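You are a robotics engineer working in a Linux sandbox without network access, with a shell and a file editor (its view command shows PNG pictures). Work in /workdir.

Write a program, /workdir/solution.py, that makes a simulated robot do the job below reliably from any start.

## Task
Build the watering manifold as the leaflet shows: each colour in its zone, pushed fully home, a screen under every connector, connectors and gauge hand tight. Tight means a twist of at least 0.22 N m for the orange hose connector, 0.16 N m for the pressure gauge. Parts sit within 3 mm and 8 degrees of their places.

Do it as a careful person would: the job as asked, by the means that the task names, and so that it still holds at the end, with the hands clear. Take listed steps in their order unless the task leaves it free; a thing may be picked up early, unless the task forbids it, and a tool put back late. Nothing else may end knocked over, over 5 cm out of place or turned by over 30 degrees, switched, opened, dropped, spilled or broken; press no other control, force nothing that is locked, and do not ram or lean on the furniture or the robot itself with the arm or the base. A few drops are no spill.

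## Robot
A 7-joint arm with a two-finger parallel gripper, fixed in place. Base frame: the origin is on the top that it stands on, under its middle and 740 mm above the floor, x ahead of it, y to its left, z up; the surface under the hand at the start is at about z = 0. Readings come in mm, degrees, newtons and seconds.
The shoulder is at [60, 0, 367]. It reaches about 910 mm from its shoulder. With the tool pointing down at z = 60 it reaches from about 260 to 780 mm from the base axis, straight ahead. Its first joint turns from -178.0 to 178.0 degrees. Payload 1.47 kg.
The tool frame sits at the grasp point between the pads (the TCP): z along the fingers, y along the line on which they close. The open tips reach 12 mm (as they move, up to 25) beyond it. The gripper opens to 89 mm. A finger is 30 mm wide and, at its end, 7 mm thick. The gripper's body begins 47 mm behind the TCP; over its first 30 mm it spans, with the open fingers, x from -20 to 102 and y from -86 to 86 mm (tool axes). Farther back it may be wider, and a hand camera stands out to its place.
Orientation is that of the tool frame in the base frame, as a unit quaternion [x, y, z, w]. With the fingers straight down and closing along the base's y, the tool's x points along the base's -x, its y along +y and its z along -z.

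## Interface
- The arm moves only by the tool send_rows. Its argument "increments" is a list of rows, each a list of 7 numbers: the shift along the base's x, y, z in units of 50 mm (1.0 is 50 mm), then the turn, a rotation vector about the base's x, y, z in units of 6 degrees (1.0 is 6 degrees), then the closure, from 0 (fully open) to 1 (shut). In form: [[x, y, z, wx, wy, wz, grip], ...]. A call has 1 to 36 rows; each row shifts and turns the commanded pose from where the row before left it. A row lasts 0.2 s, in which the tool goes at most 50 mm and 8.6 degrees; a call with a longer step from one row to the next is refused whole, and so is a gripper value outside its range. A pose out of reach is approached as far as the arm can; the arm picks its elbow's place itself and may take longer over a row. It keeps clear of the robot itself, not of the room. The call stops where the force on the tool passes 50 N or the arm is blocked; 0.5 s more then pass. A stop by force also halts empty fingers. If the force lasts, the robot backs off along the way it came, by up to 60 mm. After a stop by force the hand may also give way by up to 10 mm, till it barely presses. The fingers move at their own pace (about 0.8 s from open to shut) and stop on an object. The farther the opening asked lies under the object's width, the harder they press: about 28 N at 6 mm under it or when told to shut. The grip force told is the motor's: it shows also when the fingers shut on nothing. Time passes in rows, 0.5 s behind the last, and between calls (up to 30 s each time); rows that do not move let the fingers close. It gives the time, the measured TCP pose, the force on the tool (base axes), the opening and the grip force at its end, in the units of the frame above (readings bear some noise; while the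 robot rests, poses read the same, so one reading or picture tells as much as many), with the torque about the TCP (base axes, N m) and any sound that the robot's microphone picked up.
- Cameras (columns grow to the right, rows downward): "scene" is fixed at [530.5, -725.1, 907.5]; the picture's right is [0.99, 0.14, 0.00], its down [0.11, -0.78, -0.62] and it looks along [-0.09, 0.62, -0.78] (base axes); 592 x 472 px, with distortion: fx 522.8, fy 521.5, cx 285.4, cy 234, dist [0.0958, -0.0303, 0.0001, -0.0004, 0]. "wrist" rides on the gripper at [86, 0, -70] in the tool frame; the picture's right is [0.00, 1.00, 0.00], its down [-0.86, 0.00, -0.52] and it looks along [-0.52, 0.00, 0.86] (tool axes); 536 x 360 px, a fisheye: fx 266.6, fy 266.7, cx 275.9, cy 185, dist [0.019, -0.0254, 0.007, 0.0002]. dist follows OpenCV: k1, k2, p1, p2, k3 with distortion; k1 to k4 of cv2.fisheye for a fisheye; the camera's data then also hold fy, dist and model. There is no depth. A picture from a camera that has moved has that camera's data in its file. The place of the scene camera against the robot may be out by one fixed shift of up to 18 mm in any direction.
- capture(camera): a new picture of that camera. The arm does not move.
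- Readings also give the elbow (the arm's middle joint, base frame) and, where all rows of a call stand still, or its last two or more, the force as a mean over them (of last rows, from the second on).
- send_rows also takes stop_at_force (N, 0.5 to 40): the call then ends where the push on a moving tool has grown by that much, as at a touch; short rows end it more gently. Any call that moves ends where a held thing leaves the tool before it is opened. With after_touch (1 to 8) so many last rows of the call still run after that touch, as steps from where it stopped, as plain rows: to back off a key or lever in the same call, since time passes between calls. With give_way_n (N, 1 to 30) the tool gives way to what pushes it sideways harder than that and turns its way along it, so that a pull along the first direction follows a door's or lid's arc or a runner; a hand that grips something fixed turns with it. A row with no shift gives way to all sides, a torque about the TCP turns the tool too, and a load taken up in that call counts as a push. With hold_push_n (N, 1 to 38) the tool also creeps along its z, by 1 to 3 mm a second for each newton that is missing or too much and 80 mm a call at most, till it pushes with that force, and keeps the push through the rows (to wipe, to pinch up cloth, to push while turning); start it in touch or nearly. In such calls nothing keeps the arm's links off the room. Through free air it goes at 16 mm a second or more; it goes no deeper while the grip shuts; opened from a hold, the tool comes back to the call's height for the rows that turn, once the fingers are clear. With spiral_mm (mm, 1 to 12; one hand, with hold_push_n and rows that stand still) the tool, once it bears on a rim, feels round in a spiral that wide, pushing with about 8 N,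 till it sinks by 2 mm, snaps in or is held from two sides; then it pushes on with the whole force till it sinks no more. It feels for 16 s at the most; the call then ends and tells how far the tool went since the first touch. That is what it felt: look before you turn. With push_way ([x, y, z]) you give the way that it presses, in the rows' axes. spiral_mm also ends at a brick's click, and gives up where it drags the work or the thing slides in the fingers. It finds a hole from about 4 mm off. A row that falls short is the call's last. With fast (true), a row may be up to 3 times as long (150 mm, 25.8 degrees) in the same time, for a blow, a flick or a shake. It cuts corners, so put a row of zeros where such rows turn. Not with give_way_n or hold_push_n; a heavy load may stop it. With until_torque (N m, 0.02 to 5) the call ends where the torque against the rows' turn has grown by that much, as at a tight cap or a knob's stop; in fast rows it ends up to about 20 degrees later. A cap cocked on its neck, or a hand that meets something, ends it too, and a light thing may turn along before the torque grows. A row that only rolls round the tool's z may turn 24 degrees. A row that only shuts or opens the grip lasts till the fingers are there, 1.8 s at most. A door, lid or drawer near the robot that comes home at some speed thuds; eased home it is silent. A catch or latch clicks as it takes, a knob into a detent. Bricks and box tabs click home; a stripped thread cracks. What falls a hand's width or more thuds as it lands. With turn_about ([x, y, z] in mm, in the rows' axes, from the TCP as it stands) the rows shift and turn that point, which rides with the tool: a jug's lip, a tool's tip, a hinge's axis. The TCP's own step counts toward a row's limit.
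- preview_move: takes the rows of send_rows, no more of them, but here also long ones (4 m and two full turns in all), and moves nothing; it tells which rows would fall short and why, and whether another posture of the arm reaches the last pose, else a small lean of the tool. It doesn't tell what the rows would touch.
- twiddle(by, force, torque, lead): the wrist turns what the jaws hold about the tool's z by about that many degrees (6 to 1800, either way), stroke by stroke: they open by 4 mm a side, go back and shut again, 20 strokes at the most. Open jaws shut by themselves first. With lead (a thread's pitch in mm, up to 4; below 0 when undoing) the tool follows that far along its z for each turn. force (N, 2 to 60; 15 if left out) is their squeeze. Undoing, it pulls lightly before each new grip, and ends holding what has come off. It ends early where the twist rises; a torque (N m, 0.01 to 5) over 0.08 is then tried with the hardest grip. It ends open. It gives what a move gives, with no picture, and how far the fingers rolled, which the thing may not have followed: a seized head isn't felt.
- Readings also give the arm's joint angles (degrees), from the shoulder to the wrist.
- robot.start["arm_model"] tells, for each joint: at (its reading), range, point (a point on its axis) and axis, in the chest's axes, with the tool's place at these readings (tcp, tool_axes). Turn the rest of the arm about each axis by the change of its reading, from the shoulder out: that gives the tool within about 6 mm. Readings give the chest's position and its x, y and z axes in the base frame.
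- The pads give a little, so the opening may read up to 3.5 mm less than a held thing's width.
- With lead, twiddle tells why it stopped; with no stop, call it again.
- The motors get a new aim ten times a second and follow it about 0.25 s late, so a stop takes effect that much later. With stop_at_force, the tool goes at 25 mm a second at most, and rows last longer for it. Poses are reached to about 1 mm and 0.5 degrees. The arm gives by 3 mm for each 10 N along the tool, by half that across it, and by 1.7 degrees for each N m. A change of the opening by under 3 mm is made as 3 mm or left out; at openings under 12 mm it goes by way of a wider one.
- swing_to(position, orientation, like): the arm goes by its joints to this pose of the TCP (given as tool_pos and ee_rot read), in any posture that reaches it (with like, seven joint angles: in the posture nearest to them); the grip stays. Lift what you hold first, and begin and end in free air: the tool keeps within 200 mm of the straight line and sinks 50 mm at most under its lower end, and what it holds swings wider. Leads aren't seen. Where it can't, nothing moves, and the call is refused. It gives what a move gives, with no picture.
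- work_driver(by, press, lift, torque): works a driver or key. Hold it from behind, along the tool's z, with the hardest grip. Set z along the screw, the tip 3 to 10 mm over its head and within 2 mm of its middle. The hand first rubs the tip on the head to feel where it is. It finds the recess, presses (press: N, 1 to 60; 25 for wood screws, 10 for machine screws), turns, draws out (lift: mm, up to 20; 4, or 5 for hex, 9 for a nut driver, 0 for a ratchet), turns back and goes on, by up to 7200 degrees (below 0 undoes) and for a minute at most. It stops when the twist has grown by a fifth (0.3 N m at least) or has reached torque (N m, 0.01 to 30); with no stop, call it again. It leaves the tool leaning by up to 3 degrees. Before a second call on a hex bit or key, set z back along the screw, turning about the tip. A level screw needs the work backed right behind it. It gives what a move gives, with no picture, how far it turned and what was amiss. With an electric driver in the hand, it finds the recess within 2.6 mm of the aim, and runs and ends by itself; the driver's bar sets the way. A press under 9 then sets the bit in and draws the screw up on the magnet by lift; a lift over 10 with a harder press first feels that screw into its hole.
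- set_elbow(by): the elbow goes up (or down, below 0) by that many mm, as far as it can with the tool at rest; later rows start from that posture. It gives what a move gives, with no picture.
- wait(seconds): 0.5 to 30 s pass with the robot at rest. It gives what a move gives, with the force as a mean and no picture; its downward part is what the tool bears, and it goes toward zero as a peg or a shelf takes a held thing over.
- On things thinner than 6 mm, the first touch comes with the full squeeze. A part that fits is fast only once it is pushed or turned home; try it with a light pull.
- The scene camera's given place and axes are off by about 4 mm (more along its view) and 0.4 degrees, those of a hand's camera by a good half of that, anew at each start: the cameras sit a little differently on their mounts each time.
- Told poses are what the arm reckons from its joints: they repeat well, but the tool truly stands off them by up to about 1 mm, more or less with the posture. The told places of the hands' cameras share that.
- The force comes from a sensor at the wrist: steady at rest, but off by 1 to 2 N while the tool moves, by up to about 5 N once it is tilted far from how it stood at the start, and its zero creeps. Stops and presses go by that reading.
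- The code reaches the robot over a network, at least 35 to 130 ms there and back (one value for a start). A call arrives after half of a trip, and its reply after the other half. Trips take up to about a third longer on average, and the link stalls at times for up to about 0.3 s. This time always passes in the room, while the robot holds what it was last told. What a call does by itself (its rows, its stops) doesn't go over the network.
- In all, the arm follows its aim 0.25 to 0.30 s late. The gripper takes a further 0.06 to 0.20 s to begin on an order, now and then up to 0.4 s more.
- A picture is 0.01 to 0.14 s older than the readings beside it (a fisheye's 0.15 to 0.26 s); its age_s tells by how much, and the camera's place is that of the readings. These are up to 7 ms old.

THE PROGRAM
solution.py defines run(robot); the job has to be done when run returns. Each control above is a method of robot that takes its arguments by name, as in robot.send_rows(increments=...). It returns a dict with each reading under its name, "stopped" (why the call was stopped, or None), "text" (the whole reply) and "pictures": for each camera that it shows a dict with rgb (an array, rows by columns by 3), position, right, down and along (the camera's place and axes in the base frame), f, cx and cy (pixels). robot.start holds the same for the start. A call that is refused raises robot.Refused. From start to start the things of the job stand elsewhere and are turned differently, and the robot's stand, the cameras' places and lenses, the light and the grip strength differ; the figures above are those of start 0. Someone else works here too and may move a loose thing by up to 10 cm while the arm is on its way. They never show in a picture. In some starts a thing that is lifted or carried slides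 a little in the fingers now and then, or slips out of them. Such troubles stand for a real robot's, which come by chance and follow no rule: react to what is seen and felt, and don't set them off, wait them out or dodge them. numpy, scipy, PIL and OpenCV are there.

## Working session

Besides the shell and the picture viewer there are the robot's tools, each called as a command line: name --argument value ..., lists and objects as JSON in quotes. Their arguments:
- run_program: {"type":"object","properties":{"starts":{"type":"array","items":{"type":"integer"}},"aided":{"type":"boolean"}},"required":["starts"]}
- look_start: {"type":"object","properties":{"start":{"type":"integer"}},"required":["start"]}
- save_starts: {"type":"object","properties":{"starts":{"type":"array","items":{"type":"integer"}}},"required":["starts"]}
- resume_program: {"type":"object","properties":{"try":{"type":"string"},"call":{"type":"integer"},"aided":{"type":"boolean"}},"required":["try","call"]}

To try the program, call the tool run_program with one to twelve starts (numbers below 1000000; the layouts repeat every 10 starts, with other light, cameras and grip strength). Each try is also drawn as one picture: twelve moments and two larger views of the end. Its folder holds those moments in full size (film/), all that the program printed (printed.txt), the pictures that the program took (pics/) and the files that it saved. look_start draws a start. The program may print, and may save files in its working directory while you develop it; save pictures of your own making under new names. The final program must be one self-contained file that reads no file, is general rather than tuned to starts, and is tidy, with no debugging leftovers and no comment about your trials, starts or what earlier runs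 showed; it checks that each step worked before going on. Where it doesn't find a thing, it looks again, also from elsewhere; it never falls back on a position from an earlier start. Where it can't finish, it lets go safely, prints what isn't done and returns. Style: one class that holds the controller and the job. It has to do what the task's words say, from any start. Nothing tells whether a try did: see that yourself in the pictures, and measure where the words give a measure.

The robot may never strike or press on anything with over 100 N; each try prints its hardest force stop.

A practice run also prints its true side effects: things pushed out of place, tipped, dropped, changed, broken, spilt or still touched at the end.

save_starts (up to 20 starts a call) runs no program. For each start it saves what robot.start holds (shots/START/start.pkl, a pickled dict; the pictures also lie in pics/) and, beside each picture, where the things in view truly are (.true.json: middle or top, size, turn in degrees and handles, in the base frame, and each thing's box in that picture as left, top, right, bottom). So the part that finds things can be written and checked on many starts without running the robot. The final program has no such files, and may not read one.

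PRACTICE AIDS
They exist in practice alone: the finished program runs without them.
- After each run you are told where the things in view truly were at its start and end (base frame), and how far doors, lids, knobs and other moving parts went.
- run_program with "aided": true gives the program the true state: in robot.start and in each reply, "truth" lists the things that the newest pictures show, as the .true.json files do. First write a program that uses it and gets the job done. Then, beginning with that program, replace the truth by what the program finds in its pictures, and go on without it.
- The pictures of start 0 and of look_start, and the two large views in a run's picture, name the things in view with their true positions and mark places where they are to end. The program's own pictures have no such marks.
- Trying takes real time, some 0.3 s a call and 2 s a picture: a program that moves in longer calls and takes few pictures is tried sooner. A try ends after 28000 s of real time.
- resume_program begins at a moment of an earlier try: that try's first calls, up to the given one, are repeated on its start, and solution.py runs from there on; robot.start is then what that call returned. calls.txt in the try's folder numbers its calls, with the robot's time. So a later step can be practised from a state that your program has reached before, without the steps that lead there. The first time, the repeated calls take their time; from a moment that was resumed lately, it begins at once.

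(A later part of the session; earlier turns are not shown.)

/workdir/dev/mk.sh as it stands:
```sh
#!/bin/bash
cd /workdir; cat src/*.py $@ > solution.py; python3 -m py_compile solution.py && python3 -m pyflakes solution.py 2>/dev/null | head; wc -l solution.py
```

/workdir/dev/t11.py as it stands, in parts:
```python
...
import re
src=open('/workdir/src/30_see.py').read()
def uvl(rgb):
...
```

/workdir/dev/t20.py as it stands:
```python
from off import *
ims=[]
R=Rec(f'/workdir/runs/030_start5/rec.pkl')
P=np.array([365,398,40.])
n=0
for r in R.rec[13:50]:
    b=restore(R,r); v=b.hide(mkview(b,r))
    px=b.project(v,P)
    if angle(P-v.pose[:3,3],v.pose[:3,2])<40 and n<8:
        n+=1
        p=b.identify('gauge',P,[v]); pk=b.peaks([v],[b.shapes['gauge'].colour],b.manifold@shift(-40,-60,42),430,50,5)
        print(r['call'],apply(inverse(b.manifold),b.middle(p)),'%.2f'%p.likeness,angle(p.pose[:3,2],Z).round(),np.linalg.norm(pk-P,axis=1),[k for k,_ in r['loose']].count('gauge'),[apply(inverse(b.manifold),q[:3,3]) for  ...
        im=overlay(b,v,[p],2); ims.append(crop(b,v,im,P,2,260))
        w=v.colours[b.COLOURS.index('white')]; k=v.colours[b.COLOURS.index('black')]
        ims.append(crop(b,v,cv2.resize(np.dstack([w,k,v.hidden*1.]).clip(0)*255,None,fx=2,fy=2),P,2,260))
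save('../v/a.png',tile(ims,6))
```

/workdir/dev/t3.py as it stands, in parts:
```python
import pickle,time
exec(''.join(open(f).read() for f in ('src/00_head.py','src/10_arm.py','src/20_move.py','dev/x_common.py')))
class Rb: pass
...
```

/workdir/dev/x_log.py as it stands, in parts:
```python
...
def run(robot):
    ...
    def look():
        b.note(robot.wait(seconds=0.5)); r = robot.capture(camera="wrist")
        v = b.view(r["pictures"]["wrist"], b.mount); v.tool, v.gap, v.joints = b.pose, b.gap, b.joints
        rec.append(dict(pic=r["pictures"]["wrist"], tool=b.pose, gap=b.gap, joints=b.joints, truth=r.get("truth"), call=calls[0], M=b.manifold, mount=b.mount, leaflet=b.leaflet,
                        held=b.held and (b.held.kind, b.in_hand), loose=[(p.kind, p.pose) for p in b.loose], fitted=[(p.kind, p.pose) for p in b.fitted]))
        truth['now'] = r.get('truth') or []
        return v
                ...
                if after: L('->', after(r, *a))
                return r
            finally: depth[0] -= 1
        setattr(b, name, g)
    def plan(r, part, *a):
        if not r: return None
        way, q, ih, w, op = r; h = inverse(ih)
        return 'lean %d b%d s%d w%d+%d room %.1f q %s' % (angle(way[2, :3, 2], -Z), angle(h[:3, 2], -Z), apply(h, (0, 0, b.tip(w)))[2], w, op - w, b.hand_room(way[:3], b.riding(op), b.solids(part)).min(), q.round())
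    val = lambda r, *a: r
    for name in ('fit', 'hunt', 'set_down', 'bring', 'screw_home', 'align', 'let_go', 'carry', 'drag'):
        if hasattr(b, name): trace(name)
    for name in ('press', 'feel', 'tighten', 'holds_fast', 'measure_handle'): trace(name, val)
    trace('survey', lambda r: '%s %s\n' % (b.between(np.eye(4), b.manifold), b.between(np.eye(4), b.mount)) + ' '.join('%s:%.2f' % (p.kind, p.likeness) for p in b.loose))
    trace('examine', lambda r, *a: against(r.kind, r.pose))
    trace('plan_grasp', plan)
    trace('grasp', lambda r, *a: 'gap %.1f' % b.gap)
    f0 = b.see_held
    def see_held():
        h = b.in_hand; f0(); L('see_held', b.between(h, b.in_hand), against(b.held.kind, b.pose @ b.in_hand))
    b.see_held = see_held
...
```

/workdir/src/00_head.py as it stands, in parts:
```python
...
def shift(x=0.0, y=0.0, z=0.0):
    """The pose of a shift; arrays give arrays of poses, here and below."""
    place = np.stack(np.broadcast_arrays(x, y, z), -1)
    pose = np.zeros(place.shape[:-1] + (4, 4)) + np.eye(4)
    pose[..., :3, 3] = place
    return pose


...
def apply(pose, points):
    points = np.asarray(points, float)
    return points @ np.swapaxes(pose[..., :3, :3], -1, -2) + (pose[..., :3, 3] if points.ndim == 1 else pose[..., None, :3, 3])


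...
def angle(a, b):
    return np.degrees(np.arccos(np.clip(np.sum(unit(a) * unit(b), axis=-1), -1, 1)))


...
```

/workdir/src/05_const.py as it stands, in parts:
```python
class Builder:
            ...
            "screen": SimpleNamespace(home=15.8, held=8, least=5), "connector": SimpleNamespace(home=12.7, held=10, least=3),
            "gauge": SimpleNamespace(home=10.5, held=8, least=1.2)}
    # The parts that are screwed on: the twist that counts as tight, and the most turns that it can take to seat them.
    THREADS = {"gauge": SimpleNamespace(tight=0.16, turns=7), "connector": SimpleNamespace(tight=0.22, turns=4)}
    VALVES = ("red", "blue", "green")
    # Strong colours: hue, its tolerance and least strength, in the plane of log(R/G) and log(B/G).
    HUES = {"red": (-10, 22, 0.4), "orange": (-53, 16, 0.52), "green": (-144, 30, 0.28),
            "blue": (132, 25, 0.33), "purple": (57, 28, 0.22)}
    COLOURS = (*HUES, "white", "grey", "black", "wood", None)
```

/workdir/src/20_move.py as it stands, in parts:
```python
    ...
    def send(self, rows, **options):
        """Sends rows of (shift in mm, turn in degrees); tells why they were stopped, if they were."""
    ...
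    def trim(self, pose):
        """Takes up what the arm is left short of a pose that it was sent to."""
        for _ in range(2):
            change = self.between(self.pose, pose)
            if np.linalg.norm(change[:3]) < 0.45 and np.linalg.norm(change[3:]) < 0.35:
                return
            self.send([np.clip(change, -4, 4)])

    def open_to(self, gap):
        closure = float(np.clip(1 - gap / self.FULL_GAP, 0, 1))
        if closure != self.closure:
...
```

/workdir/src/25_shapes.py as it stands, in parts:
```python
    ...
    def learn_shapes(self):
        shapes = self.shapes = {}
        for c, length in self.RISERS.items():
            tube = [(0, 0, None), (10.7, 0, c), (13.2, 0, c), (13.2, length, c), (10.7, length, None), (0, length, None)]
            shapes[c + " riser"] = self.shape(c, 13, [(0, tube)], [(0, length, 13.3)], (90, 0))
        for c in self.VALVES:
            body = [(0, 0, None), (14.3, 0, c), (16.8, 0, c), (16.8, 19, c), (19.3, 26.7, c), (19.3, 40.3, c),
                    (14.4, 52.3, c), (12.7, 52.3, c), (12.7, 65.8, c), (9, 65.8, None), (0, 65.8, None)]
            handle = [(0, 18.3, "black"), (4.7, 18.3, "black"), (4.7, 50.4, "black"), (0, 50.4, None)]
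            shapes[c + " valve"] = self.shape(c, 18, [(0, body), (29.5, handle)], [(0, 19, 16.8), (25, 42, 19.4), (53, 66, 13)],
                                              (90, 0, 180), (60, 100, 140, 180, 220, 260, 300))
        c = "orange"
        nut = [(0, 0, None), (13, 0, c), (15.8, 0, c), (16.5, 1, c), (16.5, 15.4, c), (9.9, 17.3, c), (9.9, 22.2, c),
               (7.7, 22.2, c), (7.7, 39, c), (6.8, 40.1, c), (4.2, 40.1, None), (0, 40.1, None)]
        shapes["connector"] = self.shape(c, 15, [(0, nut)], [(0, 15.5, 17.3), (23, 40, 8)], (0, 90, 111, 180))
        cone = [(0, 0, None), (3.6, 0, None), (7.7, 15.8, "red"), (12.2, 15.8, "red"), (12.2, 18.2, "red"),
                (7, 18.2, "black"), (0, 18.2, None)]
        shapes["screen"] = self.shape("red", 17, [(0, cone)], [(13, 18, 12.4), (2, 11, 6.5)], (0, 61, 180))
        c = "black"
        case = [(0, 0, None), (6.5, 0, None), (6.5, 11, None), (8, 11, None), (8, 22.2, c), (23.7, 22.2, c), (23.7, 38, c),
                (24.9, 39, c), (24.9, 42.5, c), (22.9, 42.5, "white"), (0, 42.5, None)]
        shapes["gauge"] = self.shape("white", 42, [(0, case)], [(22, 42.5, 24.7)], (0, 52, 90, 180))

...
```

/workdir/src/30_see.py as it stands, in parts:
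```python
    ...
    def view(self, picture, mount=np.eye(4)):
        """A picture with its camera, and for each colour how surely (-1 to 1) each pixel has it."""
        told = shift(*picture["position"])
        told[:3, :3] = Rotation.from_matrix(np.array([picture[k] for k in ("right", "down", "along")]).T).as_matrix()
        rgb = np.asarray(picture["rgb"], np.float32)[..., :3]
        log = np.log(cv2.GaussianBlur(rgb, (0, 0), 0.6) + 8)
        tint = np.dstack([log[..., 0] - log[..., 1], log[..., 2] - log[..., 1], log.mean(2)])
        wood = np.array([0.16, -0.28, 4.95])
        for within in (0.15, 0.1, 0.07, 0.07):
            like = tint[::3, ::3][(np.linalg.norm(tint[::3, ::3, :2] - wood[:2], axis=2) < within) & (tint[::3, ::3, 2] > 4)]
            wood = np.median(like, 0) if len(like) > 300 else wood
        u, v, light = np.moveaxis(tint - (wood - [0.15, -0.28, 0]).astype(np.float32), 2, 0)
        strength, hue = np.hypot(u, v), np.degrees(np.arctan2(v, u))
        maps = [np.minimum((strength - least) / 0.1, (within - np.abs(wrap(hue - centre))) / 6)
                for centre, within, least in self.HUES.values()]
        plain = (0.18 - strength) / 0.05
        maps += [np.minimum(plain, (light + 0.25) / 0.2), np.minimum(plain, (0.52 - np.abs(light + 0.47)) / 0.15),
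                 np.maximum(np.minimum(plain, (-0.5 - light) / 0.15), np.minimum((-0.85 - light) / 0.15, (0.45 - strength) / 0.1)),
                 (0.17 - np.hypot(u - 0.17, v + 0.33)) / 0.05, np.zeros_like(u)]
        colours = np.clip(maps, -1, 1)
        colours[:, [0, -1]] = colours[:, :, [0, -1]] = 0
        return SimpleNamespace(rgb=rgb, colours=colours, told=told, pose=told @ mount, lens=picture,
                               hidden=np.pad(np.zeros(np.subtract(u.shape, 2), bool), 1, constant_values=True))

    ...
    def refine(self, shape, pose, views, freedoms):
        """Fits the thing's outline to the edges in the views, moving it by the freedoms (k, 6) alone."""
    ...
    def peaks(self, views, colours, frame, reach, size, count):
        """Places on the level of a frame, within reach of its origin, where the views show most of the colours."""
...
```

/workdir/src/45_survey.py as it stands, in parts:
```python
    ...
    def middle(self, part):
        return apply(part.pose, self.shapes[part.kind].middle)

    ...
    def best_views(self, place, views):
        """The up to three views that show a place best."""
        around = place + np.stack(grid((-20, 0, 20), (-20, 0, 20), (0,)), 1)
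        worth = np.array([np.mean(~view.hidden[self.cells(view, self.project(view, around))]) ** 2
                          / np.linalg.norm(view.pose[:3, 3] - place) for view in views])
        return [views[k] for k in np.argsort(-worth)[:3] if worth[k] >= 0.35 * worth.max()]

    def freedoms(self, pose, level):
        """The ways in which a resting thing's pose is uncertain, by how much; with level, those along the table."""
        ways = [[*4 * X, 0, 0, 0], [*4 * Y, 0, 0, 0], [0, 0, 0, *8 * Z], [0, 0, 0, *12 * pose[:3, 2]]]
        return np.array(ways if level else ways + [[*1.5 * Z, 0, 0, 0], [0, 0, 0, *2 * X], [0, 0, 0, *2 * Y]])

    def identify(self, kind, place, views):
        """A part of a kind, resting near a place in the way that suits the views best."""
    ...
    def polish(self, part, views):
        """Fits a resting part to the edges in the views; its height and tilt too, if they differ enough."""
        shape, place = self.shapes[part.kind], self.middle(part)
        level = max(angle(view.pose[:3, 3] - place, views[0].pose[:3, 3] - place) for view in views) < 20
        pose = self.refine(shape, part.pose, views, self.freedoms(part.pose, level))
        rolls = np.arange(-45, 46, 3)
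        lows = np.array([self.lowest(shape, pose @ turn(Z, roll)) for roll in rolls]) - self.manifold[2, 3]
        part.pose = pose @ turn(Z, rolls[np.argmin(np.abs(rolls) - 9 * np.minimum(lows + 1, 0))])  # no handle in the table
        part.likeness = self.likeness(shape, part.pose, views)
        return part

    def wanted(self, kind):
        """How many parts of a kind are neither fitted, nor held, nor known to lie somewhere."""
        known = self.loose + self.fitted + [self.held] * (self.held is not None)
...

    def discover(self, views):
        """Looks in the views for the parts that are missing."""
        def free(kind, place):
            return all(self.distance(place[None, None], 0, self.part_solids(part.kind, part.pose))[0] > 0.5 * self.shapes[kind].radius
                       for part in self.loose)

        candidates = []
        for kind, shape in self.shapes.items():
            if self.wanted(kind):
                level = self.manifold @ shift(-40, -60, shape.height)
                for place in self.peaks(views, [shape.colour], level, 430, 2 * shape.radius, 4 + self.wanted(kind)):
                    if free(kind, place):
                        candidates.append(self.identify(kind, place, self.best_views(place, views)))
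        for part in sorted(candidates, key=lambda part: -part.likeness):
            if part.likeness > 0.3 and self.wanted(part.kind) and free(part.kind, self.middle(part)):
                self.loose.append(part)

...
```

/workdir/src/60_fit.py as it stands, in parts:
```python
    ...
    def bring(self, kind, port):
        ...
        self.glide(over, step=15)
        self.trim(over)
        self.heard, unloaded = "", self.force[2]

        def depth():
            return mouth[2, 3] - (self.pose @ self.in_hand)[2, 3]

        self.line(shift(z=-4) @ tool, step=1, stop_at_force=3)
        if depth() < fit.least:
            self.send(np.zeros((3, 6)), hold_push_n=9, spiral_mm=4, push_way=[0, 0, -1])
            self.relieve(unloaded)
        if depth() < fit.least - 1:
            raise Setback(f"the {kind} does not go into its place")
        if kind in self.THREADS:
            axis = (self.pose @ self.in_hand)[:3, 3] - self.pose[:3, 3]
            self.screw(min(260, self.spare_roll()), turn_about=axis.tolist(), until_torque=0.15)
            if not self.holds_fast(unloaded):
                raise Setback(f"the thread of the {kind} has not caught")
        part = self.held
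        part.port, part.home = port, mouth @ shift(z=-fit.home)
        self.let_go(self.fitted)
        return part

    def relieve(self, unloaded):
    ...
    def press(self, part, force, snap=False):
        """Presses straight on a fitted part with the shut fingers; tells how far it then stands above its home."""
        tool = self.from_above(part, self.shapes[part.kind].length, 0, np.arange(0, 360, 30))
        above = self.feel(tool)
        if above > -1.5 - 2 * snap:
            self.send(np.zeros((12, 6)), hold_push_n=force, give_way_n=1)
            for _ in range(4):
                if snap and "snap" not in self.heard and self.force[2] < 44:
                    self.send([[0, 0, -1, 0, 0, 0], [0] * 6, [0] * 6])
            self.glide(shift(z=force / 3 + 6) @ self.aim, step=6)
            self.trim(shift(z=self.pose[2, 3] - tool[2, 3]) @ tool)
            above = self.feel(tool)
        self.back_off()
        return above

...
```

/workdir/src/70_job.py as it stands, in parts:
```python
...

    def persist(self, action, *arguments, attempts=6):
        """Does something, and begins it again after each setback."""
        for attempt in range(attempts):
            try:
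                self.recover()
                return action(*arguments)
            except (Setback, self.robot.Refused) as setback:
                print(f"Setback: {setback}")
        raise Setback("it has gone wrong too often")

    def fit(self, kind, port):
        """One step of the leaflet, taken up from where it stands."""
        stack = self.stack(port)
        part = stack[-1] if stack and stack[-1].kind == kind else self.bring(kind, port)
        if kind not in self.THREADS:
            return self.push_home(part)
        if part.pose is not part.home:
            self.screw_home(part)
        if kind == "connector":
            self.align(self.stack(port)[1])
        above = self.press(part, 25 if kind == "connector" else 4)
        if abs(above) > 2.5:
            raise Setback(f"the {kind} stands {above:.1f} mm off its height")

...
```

```bash
cd /workdir && python3 - <<'E'
def sub(p,a,b):
    s=open(p).read(); assert a in s,(p,a); open(p,'w').write(s.replace(a,b))
sub('src/20_move.py','''                return
            self.send([np.clip(change, -4, 4)])
''','''                break
            self.send([np.clip(change, -4, 4)])
        self.aim = pose
''')
sub('src/05_const.py','"white", "grey", "black", "wood", None','"white", "grey", "black", "dark", "wood", None')
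sub('src/30_see.py','''        maps += [np.minimum(plain, (light + 0.25) / 0.2), np.minimum(plain, (0.52 - np.abs(light + 0.47)) / 0.15),
                 np.maximum(np.minimum(plain, (-0.5 - light) / 0.15), np.minimum((-0.85 - light) / 0.15, (0.45 - strength) / 0.1)),
                 (0.17''','''        black = np.maximum(np.minimum(plain, (-0.5 - light) / 0.15), np.minimum((-0.85 - light) / 0.15, (0.45 - strength) / 0.1))
        maps += [np.minimum(plain, (light + 0.25) / 0.2), np.minimum(plain, (0.52 - np.abs(light + 0.47)) / 0.15),
                 black, np.maximum(black, np.minimum((0.3 - strength) / 0.05, (-0.15 - light) / 0.15)),
                 (0.17''')
sub('src/25_shapes.py','''        c = "black"
        case''','''        c = "dark"
        case''')
sub('src/25_shapes.py','self.shape("white", 42, [(0, case)]','self.shape(c, 30, [(0, case)]')
sub('src/45_survey.py','''                for place in self.peaks(views, [shape.colour], level, 430, 2 * shape.radius, 4 + self.wanted(kind)):
                    if free(kind, place):
                        candidates.append(self.identify(kind, place, self.best_views(place, views)))
''','''                colours = [shape.colour] + [self.COLOURS.index("white")] * (kind == "gauge")
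                places = [place for place in self.peaks(views, colours, level, 430, 2 * shape.radius, 15) if free(kind, place)]
                candidates += [self.identify(kind, place, self.best_views(place, views)) for place in places[:4 + self.wanted(kind)]]
''')
sub('src/45_survey.py','''        """Fits a resting part to the edges in the views; its height and tilt too, if they differ enough."""
        shape, place = self.shapes[part.kind], self.middle(part)
        level = max(angle(view.pose[:3, 3] - place, views[0].pose[:3, 3] - place) for view in views) < 20
        pose = self.refine(shape, part.pose, views, self.freedoms(part.pose, level))
''','''        """Fits a resting part to the edges in the views; its height and tilt too, if it does not rest flat."""
        shape = self.shapes[part.kind]
        pose, propped = (self.refine(shape, part.pose, views, self.freedoms(part.pose, level)) for level in (True, False))
        if angle(pose[:3, 2], propped[:3, 2]) > 7 or abs(apply(pose, shape.middle)[2] - apply(propped, shape.middle)[2]) > 4:
            pose = propped
''')
sub('src/60_fit.py','''        if depth() < fit.least:
            self.send''','''        if depth() < fit.least or kind in self.THREADS:
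            self.send''')
sub('src/60_fit.py','''        if above > -1.5 - 2 * snap:
''','''        if force and above > -1.5 - 2 * snap:
''')
sub('src/70_job.py','25 if kind == "connector" else 4','25 if kind == "connector" else 0')
sub('src/60_fit.py','''        part = self.held
        part.port, part.home = port, mouth @ shift(z=-fit.home)
''','''        part = self.held
        part.port, part.home = port, mouth @ shift(z=-fit.home)
        if kind in self.THREADS:
            part.home[:2, 3] = (self.pose @ self.in_hand)[:2, 3]
''')
sub('dev/x_log.py','h = b.in_hand; f0();','h = b.in_hand; b.look();')
sub('dev/x_log.py',"val = lambda r, *a: r","val = lambda r, *a: np.round(r, 2)")
sub('src/70_job.py','attempts=6','attempts=4')
E
grep -n "least_squares\|def gone" -A0 src/*.py; cd dev; export OMP_NUM_THREADS=1 OPENBLAS_NUM_THREADS=1; cat t9.py; time python3 t9.py 0 3 5 6 2>&1 | cut -c1-400; python3 t20.py
```

```text
src/00_head.py:12:from scipy.optimize import least_squares
--
src/30_see.py:172:        return least_squares(misfit, start, method="lm", x_scale=0.1, max_nfev=12 * len(start) + 12, xtol=1e-4).x
--
src/45_survey.py:83:    def gone(self, part, view):
from off import *
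for s in map(int,sys.argv[1:]):
    R,b,views=calibrated(s); t0=time.time(); views=[b.hide(v) for v in views[1:]]; b.discover(views); T=truths(R); out=[]
    for p in b.loose:
        t=min((t for t in T if t['kind']==p.kind),key=lambda t:np.linalg.norm(centre(b,p)-t['centre'])); d=np.linalg.norm(centre(b,p)-t['centre']); tilt=angle(p.pose[:3,2],Z)
        dy=wrap(heading(p.pose[:3,2])-t['yaw']+90) if tilt>20 else 0
        if 'riser' in p.kind: dy=wrap(2*dy)/2
        out.append('%s %.2f d%.0f'%(p.kind[:3]+p.kind[-2:],p.likeness,d)+(' TILT %d/%d'%(tilt,t['tilt']) if abs(tilt-t['tilt'])>8 else '')+(' YAW %d'%dy if abs(dy)>6 else ''))
    rest=[]
    print(s,'n',len(b.loose),'%.0fs'%(time.time()-t0),', '.join(out),'\n     rejected',[(p.kind,round(p.likeness,2),apply(inverse(b.manifold),b.middle(p))[:2].round().tolist()) for p in rest],flush=True)
    pickle.dump(b.loose,open(f'../v/loose{s}.pkl','wb'))
0 n 13 10s conor 0.92 d1, conor 0.91 d1, conor 0.91 d2, redve 0.87 d1, greer 0.84 d1, purer 0.82 d1, greve 0.82 d1, whier 0.81 d2, bluve 0.74 d2, gauge 0.69 d1, scren 0.68 d1, scren 0.56 d1 YAW 9, scren 0.55 d2 
     rejected []
3 n 13 8s conor 0.93 d2, conor 0.92 d0, conor 0.92 d1, whier 0.83 d1, redve 0.83 d2, greer 0.82 d1, greve 0.80 d0, scren 0.79 d0, purer 0.78 d1, gauge 0.75 d1, scren 0.71 d1, bluve 0.68 d2, scren 0.68 d1 
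     rejected []
5 n 13 10s conor 0.91 d1, conor 0.91 d1, conor 0.90 d1, redve 0.85 d2, whier 0.84 d0, greve 0.82 d1, purer 0.73 d0, bluve 0.73 d1, gauge 0.70 d2, greer 0.64 d1, scren 0.62 d0, scren 0.53 d1, scren 0.47 d1 
     rejected []
6 n 13 9s conor 0.92 d4, conor 0.91 d2, conor 0.90 d2, redve 0.87 d2, greve 0.80 d2, purer 0.76 d3, greer 0.76 d2, bluve 0.75 d1, gauge 0.70 d2, whier 0.68 d3, scren 0.59 d3, scren 0.58 d1, scren 0.58 d2 
     rejected []
44 [ 147.19 -344.32   24.9 ] -0.78 90.0 [61.45] 1 [array([ 172.13, -266.52,    0.  ])]
50 [ 145.98 -334.42   12.95] 0.71 180.0 [ 16.77 330.81] 1 [array([ 171.1 , -269.04,   -0.69])]
53 [ 145.07 -334.43   12.95] 0.81 180.0 [  7.71 450.06 139.67] 0 []
56 [ 145.91 -336.58   12.95] 0.65 180.0 [35.61] 0 []
65 [ 146.28 -336.43   12.95] 0.66 180.0 [ 28.56 268.88 370.41 467.7  193.99] 0 []
68 [ 144.39 -336.73   12.95] 0.76 180.0 [244.26  12.24 301.57 387.74] 0 []
101 [ 147.18 -336.94   12.95] 0.65 180.0 [ 44.72 281.21 231.59] 0 []
113 [ 146.64 -339.15   12.95] 0.52 180.0 [ 19.91 271.24 467.7  184.31] 0 []
real	0m41.377s
user	0m40.959s
sys	0m0.328s
```

```bash
cd /workdir && dev/mk.sh dev/x_log.py
```

```text
1518 solution.py
```

run_program --starts '[1,2,4,5,6,8]' --aided true

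```text
start 1: the program ran to its end; ended at 129 s after 77 calls; force stops 0; side effects: mf gauge is still touched; picture: runs/031_start1/film.png
truly, at the start (base frame, mm): filter screen middle [387.0, 176.0, 9.0], turned -10.0 degrees; filter screen middle [298.0, 70.0, 9.0], turned 89.0 degrees; filter screen middle [448.0, 141.0, 9.0], turned 110.0 degrees; white riser middle [556.0, 33.0, 13.0], turned 35.0 degrees; red shut-off valve middle [648.0, -52.0, 16.0], turned 133.0 degrees; orange hose connector middle [296.0, -174.0, 20.0], turned -7.0 degrees; grey riser middle [395.0, 86.0, 13.0], turned 110.0 degrees; blue shut-off valve middle [726.0, -116.0, 16.0], turned -19.0 degrees; orange hose connector middle [226.0, -105.0, 20.0], turned -82.0 degrees; purple riser middle [340.0, -14.0, 13.0], turned 14.0 degrees; green shut-off valve middle [707.0, -273.0, 16.0], turned -47.0 degrees; orange hose connector middle [388.0, -226.0, 20.0], turned 88.0 degrees; pressure gauge middle [489.0, -349.0, 22.0], turned 63.0 degrees; yellow stem plug middle [356.0, 222.0, 7.0], turned 135.0 degrees; white stem plug middle [353.0, 282.0, 7.0], turned 135.0 degrees; white tube middle [263.0, 192.0, 4.0]
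truly, at the end (base frame, mm): filter screen middle [387.0, 176.0, 9.0], turned -10.0 degrees; filter screen middle [298.0, 70.0, 9.0], turned 89.0 degrees; filter screen middle [448.0, 141.0, 9.0], turned 110.0 degrees; white riser middle [556.0, 33.0, 13.0], turned 35.0 degrees; red shut-off valve middle [648.0, -52.0, 16.0], turned 133.0 degrees; orange hose connector middle [296.0, -174.0, 20.0], turned -7.0 degrees; grey riser middle [395.0, 86.0, 13.0], turned 110.0 degrees; blue shut-off valve middle [726.0, -116.0, 16.0], turned -19.0 degrees; orange hose connector middle [226.0, -105.0, 20.0], turned -82.0 degrees; purple riser middle [340.0, -14.0, 13.0], turned 14.0 degrees; green shut-off valve middle [707.0, -273.0, 16.0], turned -47.0 degrees; orange hose connector middle [388.0, -226.0, 20.0], turned 88.0 degrees; pressure gauge middle [634.0, -158.0, 88.0], turned -33.0 degrees; plywood screen holder middle [465.0, -158.0, 13.0], turned -45.0 degrees; manifold leaflet middle [711.0, 89.0, 133.0], turned -45.0 degrees
nc(a, 'round', decimals=decimals, out=out)
    return _wrapit(obj, method, *args, **kwds)
    result = getattr(arr, method)(*args, **kwds)
numpy._core._exceptions._UFuncOutputCastingError: Cannot cast ufunc 'multiply' output from dtype('float64') to dtype('bool') with casting rule 'same_kind'

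calls 77 clock 128.9 cpu 17

start 2: the program ran to its end; ended at 116 s after 67 calls; force stops 0; side effects: mf gauge is still touched; picture: runs/031_start2/film.png
truly, at the start (base frame, mm): filter screen middle [570.0, 243.0, 7.0], turned 10.0 degrees; filter screen middle [363.0, 126.0, 7.0], turned -149.0 degrees; filter screen middle [407.0, -24.0, 7.0], turned -169.0 degrees; white riser middle [711.0, 258.0, 11.0], turned -162.0 degrees; red shut-off valve middle [218.0, 172.0, 14.0], turned 81.0 degrees; orange hose connector middle [460.0, -5.0, 18.0], turned -70.0 degrees; grey riser middle [587.0, 323.0, 11.0], turned -55.0 degrees; blue shut-off valve middle [346.0, -20.0, 14.0], turned 1.0 degrees; orange hose connector middle [675.0, 72.0, 18.0], turned 149.0 degrees; purple riser middle [618.0, -6.0, 11.0], turned 94.0 degrees; green shut-off valve middle [294.0, 366.0, 14.0], turned 180.0 degrees; orange hose connector middle [459.0, 296.0, 18.0], turned 144.0 degrees; pressure gauge middle [317.0, 270.0, 20.0], turned 60.0 degrees; plywood screen holder middle [460.0, 183.0, 11.0], turned 180.0 degrees; manifold leaflet middle [460.0, -166.0, 131.0], turned -180.0 degrees
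truly, at the end (base frame, mm): filter screen middle [570.0, 243.0, 7.0], turned 10.0 degrees; filter screen middle [363.0, 126.0, 7.0], turned -149.0 degrees; filter screen middle [407.0, -24.0, 7.0], turned -169.0 degrees; white riser middle [711.0, 258.0, 11.0], turned -162.0 degrees; red shut-off valve middle [218.0, 172.0, 14.0], turned 81.0 degrees; orange hose connector middle [460.0, -5.0, 18.0], turned -70.0 degrees; grey riser middle [587.0, 323.0, 11.0], turned -55.0 degrees; blue shut-off valve middle [346.0, -20.0, 14.0], turned 1.0 degrees; orange hose connector middle [675.0, 72.0, 18.0], turned 149.0 degrees; purple riser middle [618.0, -6.0, 11.0], turned 94.0 degrees; green shut-off valve middle [294.0, 366.0, 14.0], turned 180.0 degrees; orange hose connector middle [459.0, 296.0, 18.0], turned 144.0 degrees; pressure gauge middle [340.0, 63.0, 85.0], turned -119.0 degrees; plywood screen holder middle [460.0, 183.0, 11.0], turned 180.0 degrees; manifold leaflet middle [460.0, -166.0, 131.0], turned -180.0 degrees
nc(a, 'round', decimals=decimals, out=out)
    return _wrapit(obj, method, *args, **kwds)
    result = getattr(arr, method)(*args, **kwds)
numpy._core._exceptions._UFuncOutputCastingError: Cannot cast ufunc 'multiply' output from dtype('float64') to dtype('bool') with casting rule 'same_kind'

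calls 67 clock 116.4 cpu 17

start 4: the program ran to its end; ended at 173 s after 105 calls; force stops 0; side effects: mf gauge is still touched; picture: runs/031_start4/film.png
truly, at the start (base frame, mm): filter screen middle [40.0, -429.0, 9.0], turned 151.0 degrees; filter screen middle [322.0, -190.0, 9.0], turned -19.0 degrees; filter screen middle [320.0, -256.0, 9.0], turned -162.0 degrees; white riser middle [100.0, -345.0, 13.0], turned 85.0 degrees; red shut-off valve middle [38.0, -700.0, 16.0], turned 171.0 degrees; orange hose connector middle [374.0, -455.0, 20.0], turned 136.0 degrees; grey riser middle [374.0, -335.0, 13.0], turned -35.0 degrees; blue shut-off valve middle [45.0, -513.0, 16.0], turned 52.0 degrees; orange hose connector middle [80.0, -280.0, 20.0], turned 82.0 degrees; purple riser middle [149.0, -219.0, 13.0], turned 158.0 degrees; green shut-off valve middle [197.0, -705.0, 16.0], turned 6.0 degrees; orange hose connector middle [86.0, -607.0, 20.0], turned 38.0 degrees; pressure gauge middle [271.0, -712.0, 22.0], turned -93.0 degrees; plywood screen holder middle [167.0, -490.0, 13.0], turned -90.0 degrees
truly, at the end (base frame, mm): filter screen middle [40.0, -429.0, 9.0], turned 151.0 degrees; filter screen middle [322.0, -190.0, 9.0], turned -19.0 degrees; filter screen middle [320.0, -256.0, 9.0], turned -162.0 degrees; white riser middle [100.0, -345.0, 13.0], turned 85.0 degrees; red shut-off valve middle [38.0, -700.0, 16.0], turned 171.0 degrees; orange hose connector middle [374.0, -455.0, 20.0], turned 136.0 degrees; grey riser middle [374.0, -335.0, 13.0], turned -35.0 degrees; blue shut-off valve middle [45.0, -513.0, 16.0], turned 52.0 degrees; orange hose connector middle [80.0, -280.0, 20.0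], turned 82.0 degrees; purple riser middle [149.0, -219.0, 13.0], turned 158.0 degrees; green shut-off valve middle [197.0, -705.0, 16.0], turned 6.0 degrees; orange hose connector middle [86.0, -607.0, 20.0], turned 38.0 degrees; pressure gauge middle [287.0, -610.0, 88.0], turned -161.0 degrees; plywood screen holder middle [167.0, -490.0, 13.0], turned -90.0 degrees; manifold leaflet middle [516.0, -490.0, 133.0], turned -90.0 degrees
nc(a, 'round', decimals=decimals, out=out)
    return _wrapit(obj, method, *args, **kwds)
    result = getattr(arr, method)(*args, **kwds)
numpy._core._exceptions._UFuncOutputCastingError: Cannot cast ufunc 'multiply' output from dtype('float64') to dtype('bool') with casting rule 'same_kind'

calls 105 clock 172.8 cpu 20

start 5: the program ran to its end; ended at 120 s after 67 calls; force stops 0; side effects: mf gauge is still touched; picture: runs/031_start5/film.png
truly, at the start (base frame, mm): filter screen middle [420.0, 328.0, 7.0], turned 71.0 degrees; filter screen middle [794.0, -49.0, 7.0], turned 132.0 degrees; filter screen middle [785.0, 204.0, 7.0], turned 14.0 degrees; white riser middle [755.0, 52.0, 11.0], turned -154.0 degrees; red shut-off valve middle [506.0, -10.0, 17.0], turned 115.0 degrees; orange hose connector middle [718.0, 164.0, 18.0], turned -27.0 degrees; grey riser middle [644.0, 361.0, 11.0], turned 28.0 degrees; blue shut-off valve middle [413.0, -24.0, 14.0], turned 168.0 degrees; orange hose connector middle [687.0, 277.0, 18.0], turned 130.0 degrees; purple riser middle [523.0, 284.0, 11.0], turned -124.0 degrees; green shut-off valve middle [251.0, -21.0, 14.0], turned -60.0 degrees; orange hose connector middle [336.0, 139.0, 18.0], turned -102.0 degrees; pressure gauge middle [339.0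, 332.0, 20.0], turned 106.0 degrees; plywood screen holder middle [510.0, 183.0, 11.0], turned 180.0 degrees
truly, at the end (base frame, mm): filter screen middle [420.0, 328.0, 7.0], turned 71.0 degrees; filter screen middle [794.0, -49.0, 7.0], turned 132.0 degrees; filter screen middle [785.0, 204.0, 7.0], turned 14.0 degrees; white riser middle [755.0, 52.0, 11.0], turned -154.0 degrees; red shut-off valve middle [506.0, -10.0, 17.0], turned 115.0 degrees; orange hose connector middle [718.0, 164.0, 18.0], turned -27.0 degrees; grey riser middle [644.0, 361.0, 11.0], turned 28.0 degrees; blue shut-off valve middle [413.0, -24.0, 14.0], turned 168.0 degrees; orange hose connector middle [687.0, 277.0, 18.0], turned 130.0 degrees; purple riser middle [523.0, 284.0, 11.0], turned -124.0 degrees; green shut-off valve middle [251.0, -21.0, 14.0], turned -60.0 degrees; orange hose connector middle [336.0, 139.0, 18.0], turned -102.0 degrees; pressure gauge middle [390.0, 63.0, 85.0], turned -66.0 degrees; plywood screen holder middle [510.0, 183.0, 11.0], turned 180.0 degrees; manifold leaflet middle [529.0, -169.0, 131.0], turned 180.0 degrees
nc(a, 'round', decimals=decimals, out=out)
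    return _wrapit(obj, method, *args, **kwds)
    result = getattr(arr, method)(*args, **kwds)
numpy._core._exceptions._UFuncOutputCastingError: Cannot cast ufunc 'multiply' output from dtype('float64') to dtype('bool') with casting rule 'same_kind'

calls 67 clock 119.6 cpu 18

start 6: the program ran to its end; ended at 129 s after 77 calls; force stops 0; side effects: mf gauge is still touched; picture: runs/031_start6/film.png
truly, at the start (base frame, mm): filter screen middle [774.0, 96.0, 7.0], turned -157.0 degrees; filter screen middle [515.0, 378.0, 7.0], turned 61.0 degrees; filter screen middle [246.0, 334.0, 7.0], turned -55.0 degrees; white riser middle [409.0, 333.0, 11.0], turned -133.0 degrees; red shut-off valve middle [173.0, -63.0, 15.0], turned -176.0 degrees; orange hose connector middle [685.0, 149.0, 18.0], turned 75.0 degrees; grey riser middle [705.0, 225.0, 11.0], turned 91.0 degrees; blue shut-off valve middle [240.0, 156.0, 14.0], turned 16.0 degrees; orange hose connector middle [718.0, 16.0, 18.0], turned 7.0 degrees; purple riser middle [633.0, 335.0, 11.0], turned 54.0 degrees; green shut-off valve middle [252.0, 49.0, 14.0], turned -8.0 degrees; orange hose connector middle [320.0, 358.0, 18.0], turned 117.0 degrees; pressure gauge middle [403.0, 39.0, 20.0], turned 114.0 degrees; manifold leaflet middle [460.0, -112.0, 131.0], turned 179.0 degrees
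truly, at the end (base frame, mm): filter screen middle [774.0, 96.0, 7.0], turned -157.0 degrees; filter screen middle [515.0, 378.0, 7.0], turned 61.0 degrees; filter screen middle [246.0, 334.0, 7.0], turned -55.0 degrees; white riser middle [409.0, 333.0, 11.0], turned -133.0 degrees; red shut-off valve middle [173.0, -63.0, 15.0], turned -176.0 degrees; orange hose connector middle [685.0, 149.0, 18.0], turned 75.0 degrees; grey riser middle [705.0, 225.0, 11.0], turned 91.0 degrees; blue shut-off valve middle [240.0, 156.0, 14.0], turned 16.0 degrees; orange hose connector middle [718.0, 16.0, 18.0], turned 7.0 degrees; purple riser middle [633.0, 335.0, 11.0], turned 54.0 degrees; green shut-off valve middle [252.0, 49.0, 14.0], turned -8.0 degrees; orange hose connector middle [320.0, 358.0, 18.0], turned 117.0 degrees; pressure gauge middle [340.0, 113.0, 85.0], turned -110.0 degrees; plywood screen holder middle [460.0, 233.0, 11.0], turned 180.0 degrees; manifold leaflet middle [460.0, -112.0, 131.0], turned 179.0 degrees
nc(a, 'round', decimals=decimals, out=out)
    return _wrapit(obj, method, *args, **kwds)
    result = getattr(arr, method)(*args, **kwds)
numpy._core._exceptions._UFuncOutputCastingError: Cannot cast ufunc 'multiply' output from dtype('float64') to dtype('bool') with casting rule 'same_kind'

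calls 77 clock 128.5 cpu 17

start 8: the program ran to its end; ended at 108 s after 66 calls; force stops 0; side effects: mf gauge is still touched; picture: runs/031_start8/film.png
truly, at the start (base frame, mm): filter screen middle [347.0, -229.0, 9.0], turned -79.0 degrees; filter screen middle [119.0, -170.0, 9.0], turned 38.0 degrees; filter screen middle [431.0, 146.0, 9.0], turned 177.0 degrees; white riser middle [545.0, 34.0, 13.0], turned 171.0 degrees; red shut-off valve middle [195.0, -302.0, 16.0], turned -149.0 degrees; orange hose connector middle [361.0, 142.0, 20.0], turned 144.0 degrees; grey riser middle [437.0, -143.0, 13.0], turned 113.0 degrees; blue shut-off valve middle [214.0, 12.0, 16.0], turned -39.0 degrees; orange hose connector middle [691.0, -65.0, 20.0], turned 76.0 degrees; purple riser middle [491.0, 106.0, 13.0], turned -69.0 degrees; green shut-off valve middle [252.0, -405.0, 16.0], turned -135.0 degrees; orange hose connector middle [278.0, 60.0, 20.0], turned 160.0 degrees; pressure gauge middle [403.0, 38.0, 22.0], turned 53.0 degrees; yellow stem plug middle [495.0, 219.0, 7.0], turned 45.0 degrees; plywood screen holder middle [267.0, -40.0, 13.0], turned -135.0 degrees; yellow tube middle [571.0, 143.0, 5.0]
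truly, at the end (base frame, mm): filter screen middle [347.0, -229.0, 9.0], turned -79.0 degrees; filter screen middle [119.0, -170.0, 9.0], turned 38.0 degrees; filter screen middle [431.0, 146.0, 9.0], turned 177.0 degrees; white riser middle [545.0, 34.0, 13.0], turned 171.0 degrees; red shut-off valve middle [195.0, -302.0, 16.0], turned -149.0 degrees; orange hose connector middle [361.0, 142.0, 20.0], turned 144.0 degrees; grey riser middle [437.0, -143.0, 13.0], turned 113.0 degrees; blue shut-off valve middle [214.0, 12.0, 16.0], turned -39.0 degrees; orange hose connector middle [691.0, -65.0, 20.0], turned 76.0 degrees; purple riser middle [491.0, 106.0, 13.0], turned -69.0 degrees; green shut-off valve middle [252.0, -405.0, 16.0], turned -135.0 degrees; orange hose connector middle [278.0, 60.0, 20.0], turned 160.0 degrees; pressure gauge middle [267.0, -210.0, 87.0], turned -105.0 degrees; plywood screen holder middle [267.0, -40.0, 13.0], turned -135.0 degrees; manifold leaflet middle [513.0, -287.0, 133.0], turned -135.0 degrees
nc(a, 'round', decimals=decimals, out=out)
    return _wrapit(obj, method, *args, **kwds)
    result = getattr(arr, method)(*args, **kwds)
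numpy._core._exceptions._UFuncOutputCastingError: Cannot cast ufunc 'multiply' output from dtype('float64') to dtype('bool') with casting rule 'same_kind'

calls 66 clock 108.3 cpu 17
```

```bash
cd /workdir && ls src dev && wc -l src/*.py dev/x_log.py && cat dev/x_log.py && cat dev/mk.sh
```

```text
dev:
base0.py
col.py
geo.py
kin0.py
last.sh
leaf.py
m1.py
m2.py
m3.py
mk.sh
mont.py
off.py
t1.py
t10.py
t11.py
t12.py
t13.py
t14.py
t15.py
t16.py
t17.py
t18.py
t19.py
t2.py
t20.py
t3.py
t4.py
t5.py
t6.py
t7.py
t8.py
t9.py
x_carve.py
x_collect.py
x_common.py
x_log.py
x_r.py

src:
00_head.py
05_const.py
08_init.py
10_arm.py
20_move.py
25_shapes.py
30_see.py
40_find.py
45_survey.py
50_hold.py
60_fit.py
70_job.py
   79 src/00_head.py
   33 src/05_const.py
   14 src/08_init.py
  128 src/10_arm.py
  206 src/20_move.py
  106 src/25_shapes.py
  205 src/30_see.py
   93 src/40_find.py
  144 src/45_survey.py
  195 src/50_hold.py
  186 src/60_fit.py
   61 src/70_job.py
   68 dev/x_log.py
 1518 total

# ---- dev logging
import pickle, time, traceback, functools
np.set_printoptions(precision=1, suppress=True, linewidth=200)
NAMES={'filter screen':'screen','orange hose connector':'connector','pressure gauge':'gauge','red shut-off valve':'red valve','blue shut-off valve':'blue valve','green shut-off valve':'green valve'}
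def run(robot):
    import builtins
    b = Builder(robot); rec = []; F = open('log.txt', 'w'); depth = [0]; calls = [0]; out = builtins.print
    def L(*a):
        out('%4d %6.1f' % (calls[0], b.reply['clock']), '  ' * depth[0], *a, file=F); F.flush()
    def P(*a):
        L('!!', *a); out(calls[0], *a)
    globals()['print'] = P
    for name in ('send_rows', 'swing_to', 'wait', 'capture', 'twiddle'):
        def wrapped(f=getattr(robot, name), name=name, **k):
            calls[0] += 1; r = f(**k)
            if name == 'send_rows' and (len(k) > 1 or r['stopped']) or r.get('heard') or r.get('stopped'):
                L('.', name[:4], {a: v for a, v in k.items() if a not in ('increments', 'position', 'like', 'orientation', 'turn_about')}, r['tool_pos'], 'F', r['contact_force'], 'T', r['torque'], 'gap', r['finger_gap'], 'j7', r['joint angles'][6], r.get('heard') or '', str(r['stopped'] or '')[:70])
            return r
        setattr(robot, name, wrapped)
    truth = {}
    def look():
        b.note(robot.wait(seconds=0.5)); r = robot.capture(camera="wrist")
        v = b.view(r["pictures"]["wrist"], b.mount); v.tool, v.gap, v.joints = b.pose, b.gap, b.joints
        rec.append(dict(pic=r["pictures"]["wrist"], tool=b.pose, gap=b.gap, joints=b.joints, truth=r.get("truth"), call=calls[0], M=b.manifold, mount=b.mount, leaflet=b.leaflet,
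                        held=b.held and (b.held.kind, b.in_hand), loose=[(p.kind, p.pose) for p in b.loose], fitted=[(p.kind, p.pose) for p in b.fitted]))
        truth['now'] = r.get('truth') or []
        return v
    b.look = look
    def against(kind, pose):
        c = apply(pose, ((7 if 'valve' in kind else 0), 0, b.shapes[kind].length / 2))
        T = [t for t in truth.get('now', []) if NAMES.get(t['name'], t['name']) == kind]
        s = '%s M%s tilt %.0f' % (kind, apply(inverse(b.manifold), c), angle(pose[:3, 2], Z))
        if T:
            t = min(T, key=lambda t: np.linalg.norm(t['centre'] - c)); s += ' err %s truetilt %s yaw %s' % (c - t['centre'], t['tilt'], t['yaw'])
        return s
    def trace(name, after=None):
        f = getattr(b, name)
        def g(*a, **k):
            L(name, *[x if isinstance(x, (str, int, float)) else getattr(x, 'kind', '') for x in a]); depth[0] += 1
            try:
                r = f(*a, **k)
                if after: L('->', after(r, *a))
                return r
            finally: depth[0] -= 1
        setattr(b, name, g)
    def plan(r, part, *a):
        if not r: return None
        way, q, ih, w, op = r; h = inverse(ih)
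        return 'lean %d b%d s%d w%d+%d room %.1f q %s' % (angle(way[2, :3, 2], -Z), angle(h[:3, 2], -Z), apply(h, (0, 0, b.tip(w)))[2], w, op - w, b.hand_room(way[:3], b.riding(op), b.solids(part)).min(), q.round())
    val = lambda r, *a: np.round(r, 2)
    for name in ('fit', 'hunt', 'set_down', 'bring', 'screw_home', 'align', 'let_go', 'carry', 'drag'):
        if hasattr(b, name): trace(name)
    for name in ('press', 'feel', 'tighten', 'holds_fast', 'measure_handle'): trace(name, val)
    trace('survey', lambda r: '%s %s\n' % (b.between(np.eye(4), b.manifold), b.between(np.eye(4), b.mount)) + ' '.join('%s:%.2f' % (p.kind, p.likeness) for p in b.loose))
    trace('examine', lambda r, *a: against(r.kind, r.pose))
    trace('plan_grasp', plan)
    trace('grasp', lambda r, *a: 'gap %.1f' % b.gap)
    f0 = b.see_held
    def see_held():
        h = b.in_hand; b.look(); L('see_held', b.between(h, b.in_hand), against(b.held.kind, b.pose @ b.in_hand))
    b.see_held = see_held
    t0 = time.process_time()
    try: b.build()
    except Exception: L(traceback.format_exc()); out(traceback.format_exc()[-600:])
    finally:
        pickle.dump(dict(start=robot.start, rec=rec), open('rec.pkl', 'wb'))
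        out('calls', calls[0], 'clock', b.reply['clock'], 'cpu %.0f' % (time.process_time() - t0))
#!/bin/bash
cd /workdir; cat src/*.py $@ > solution.py; python3 -m py_compile solution.py && python3 -m pyflakes solution.py 2>/dev/null | head; wc -l solution.py
```

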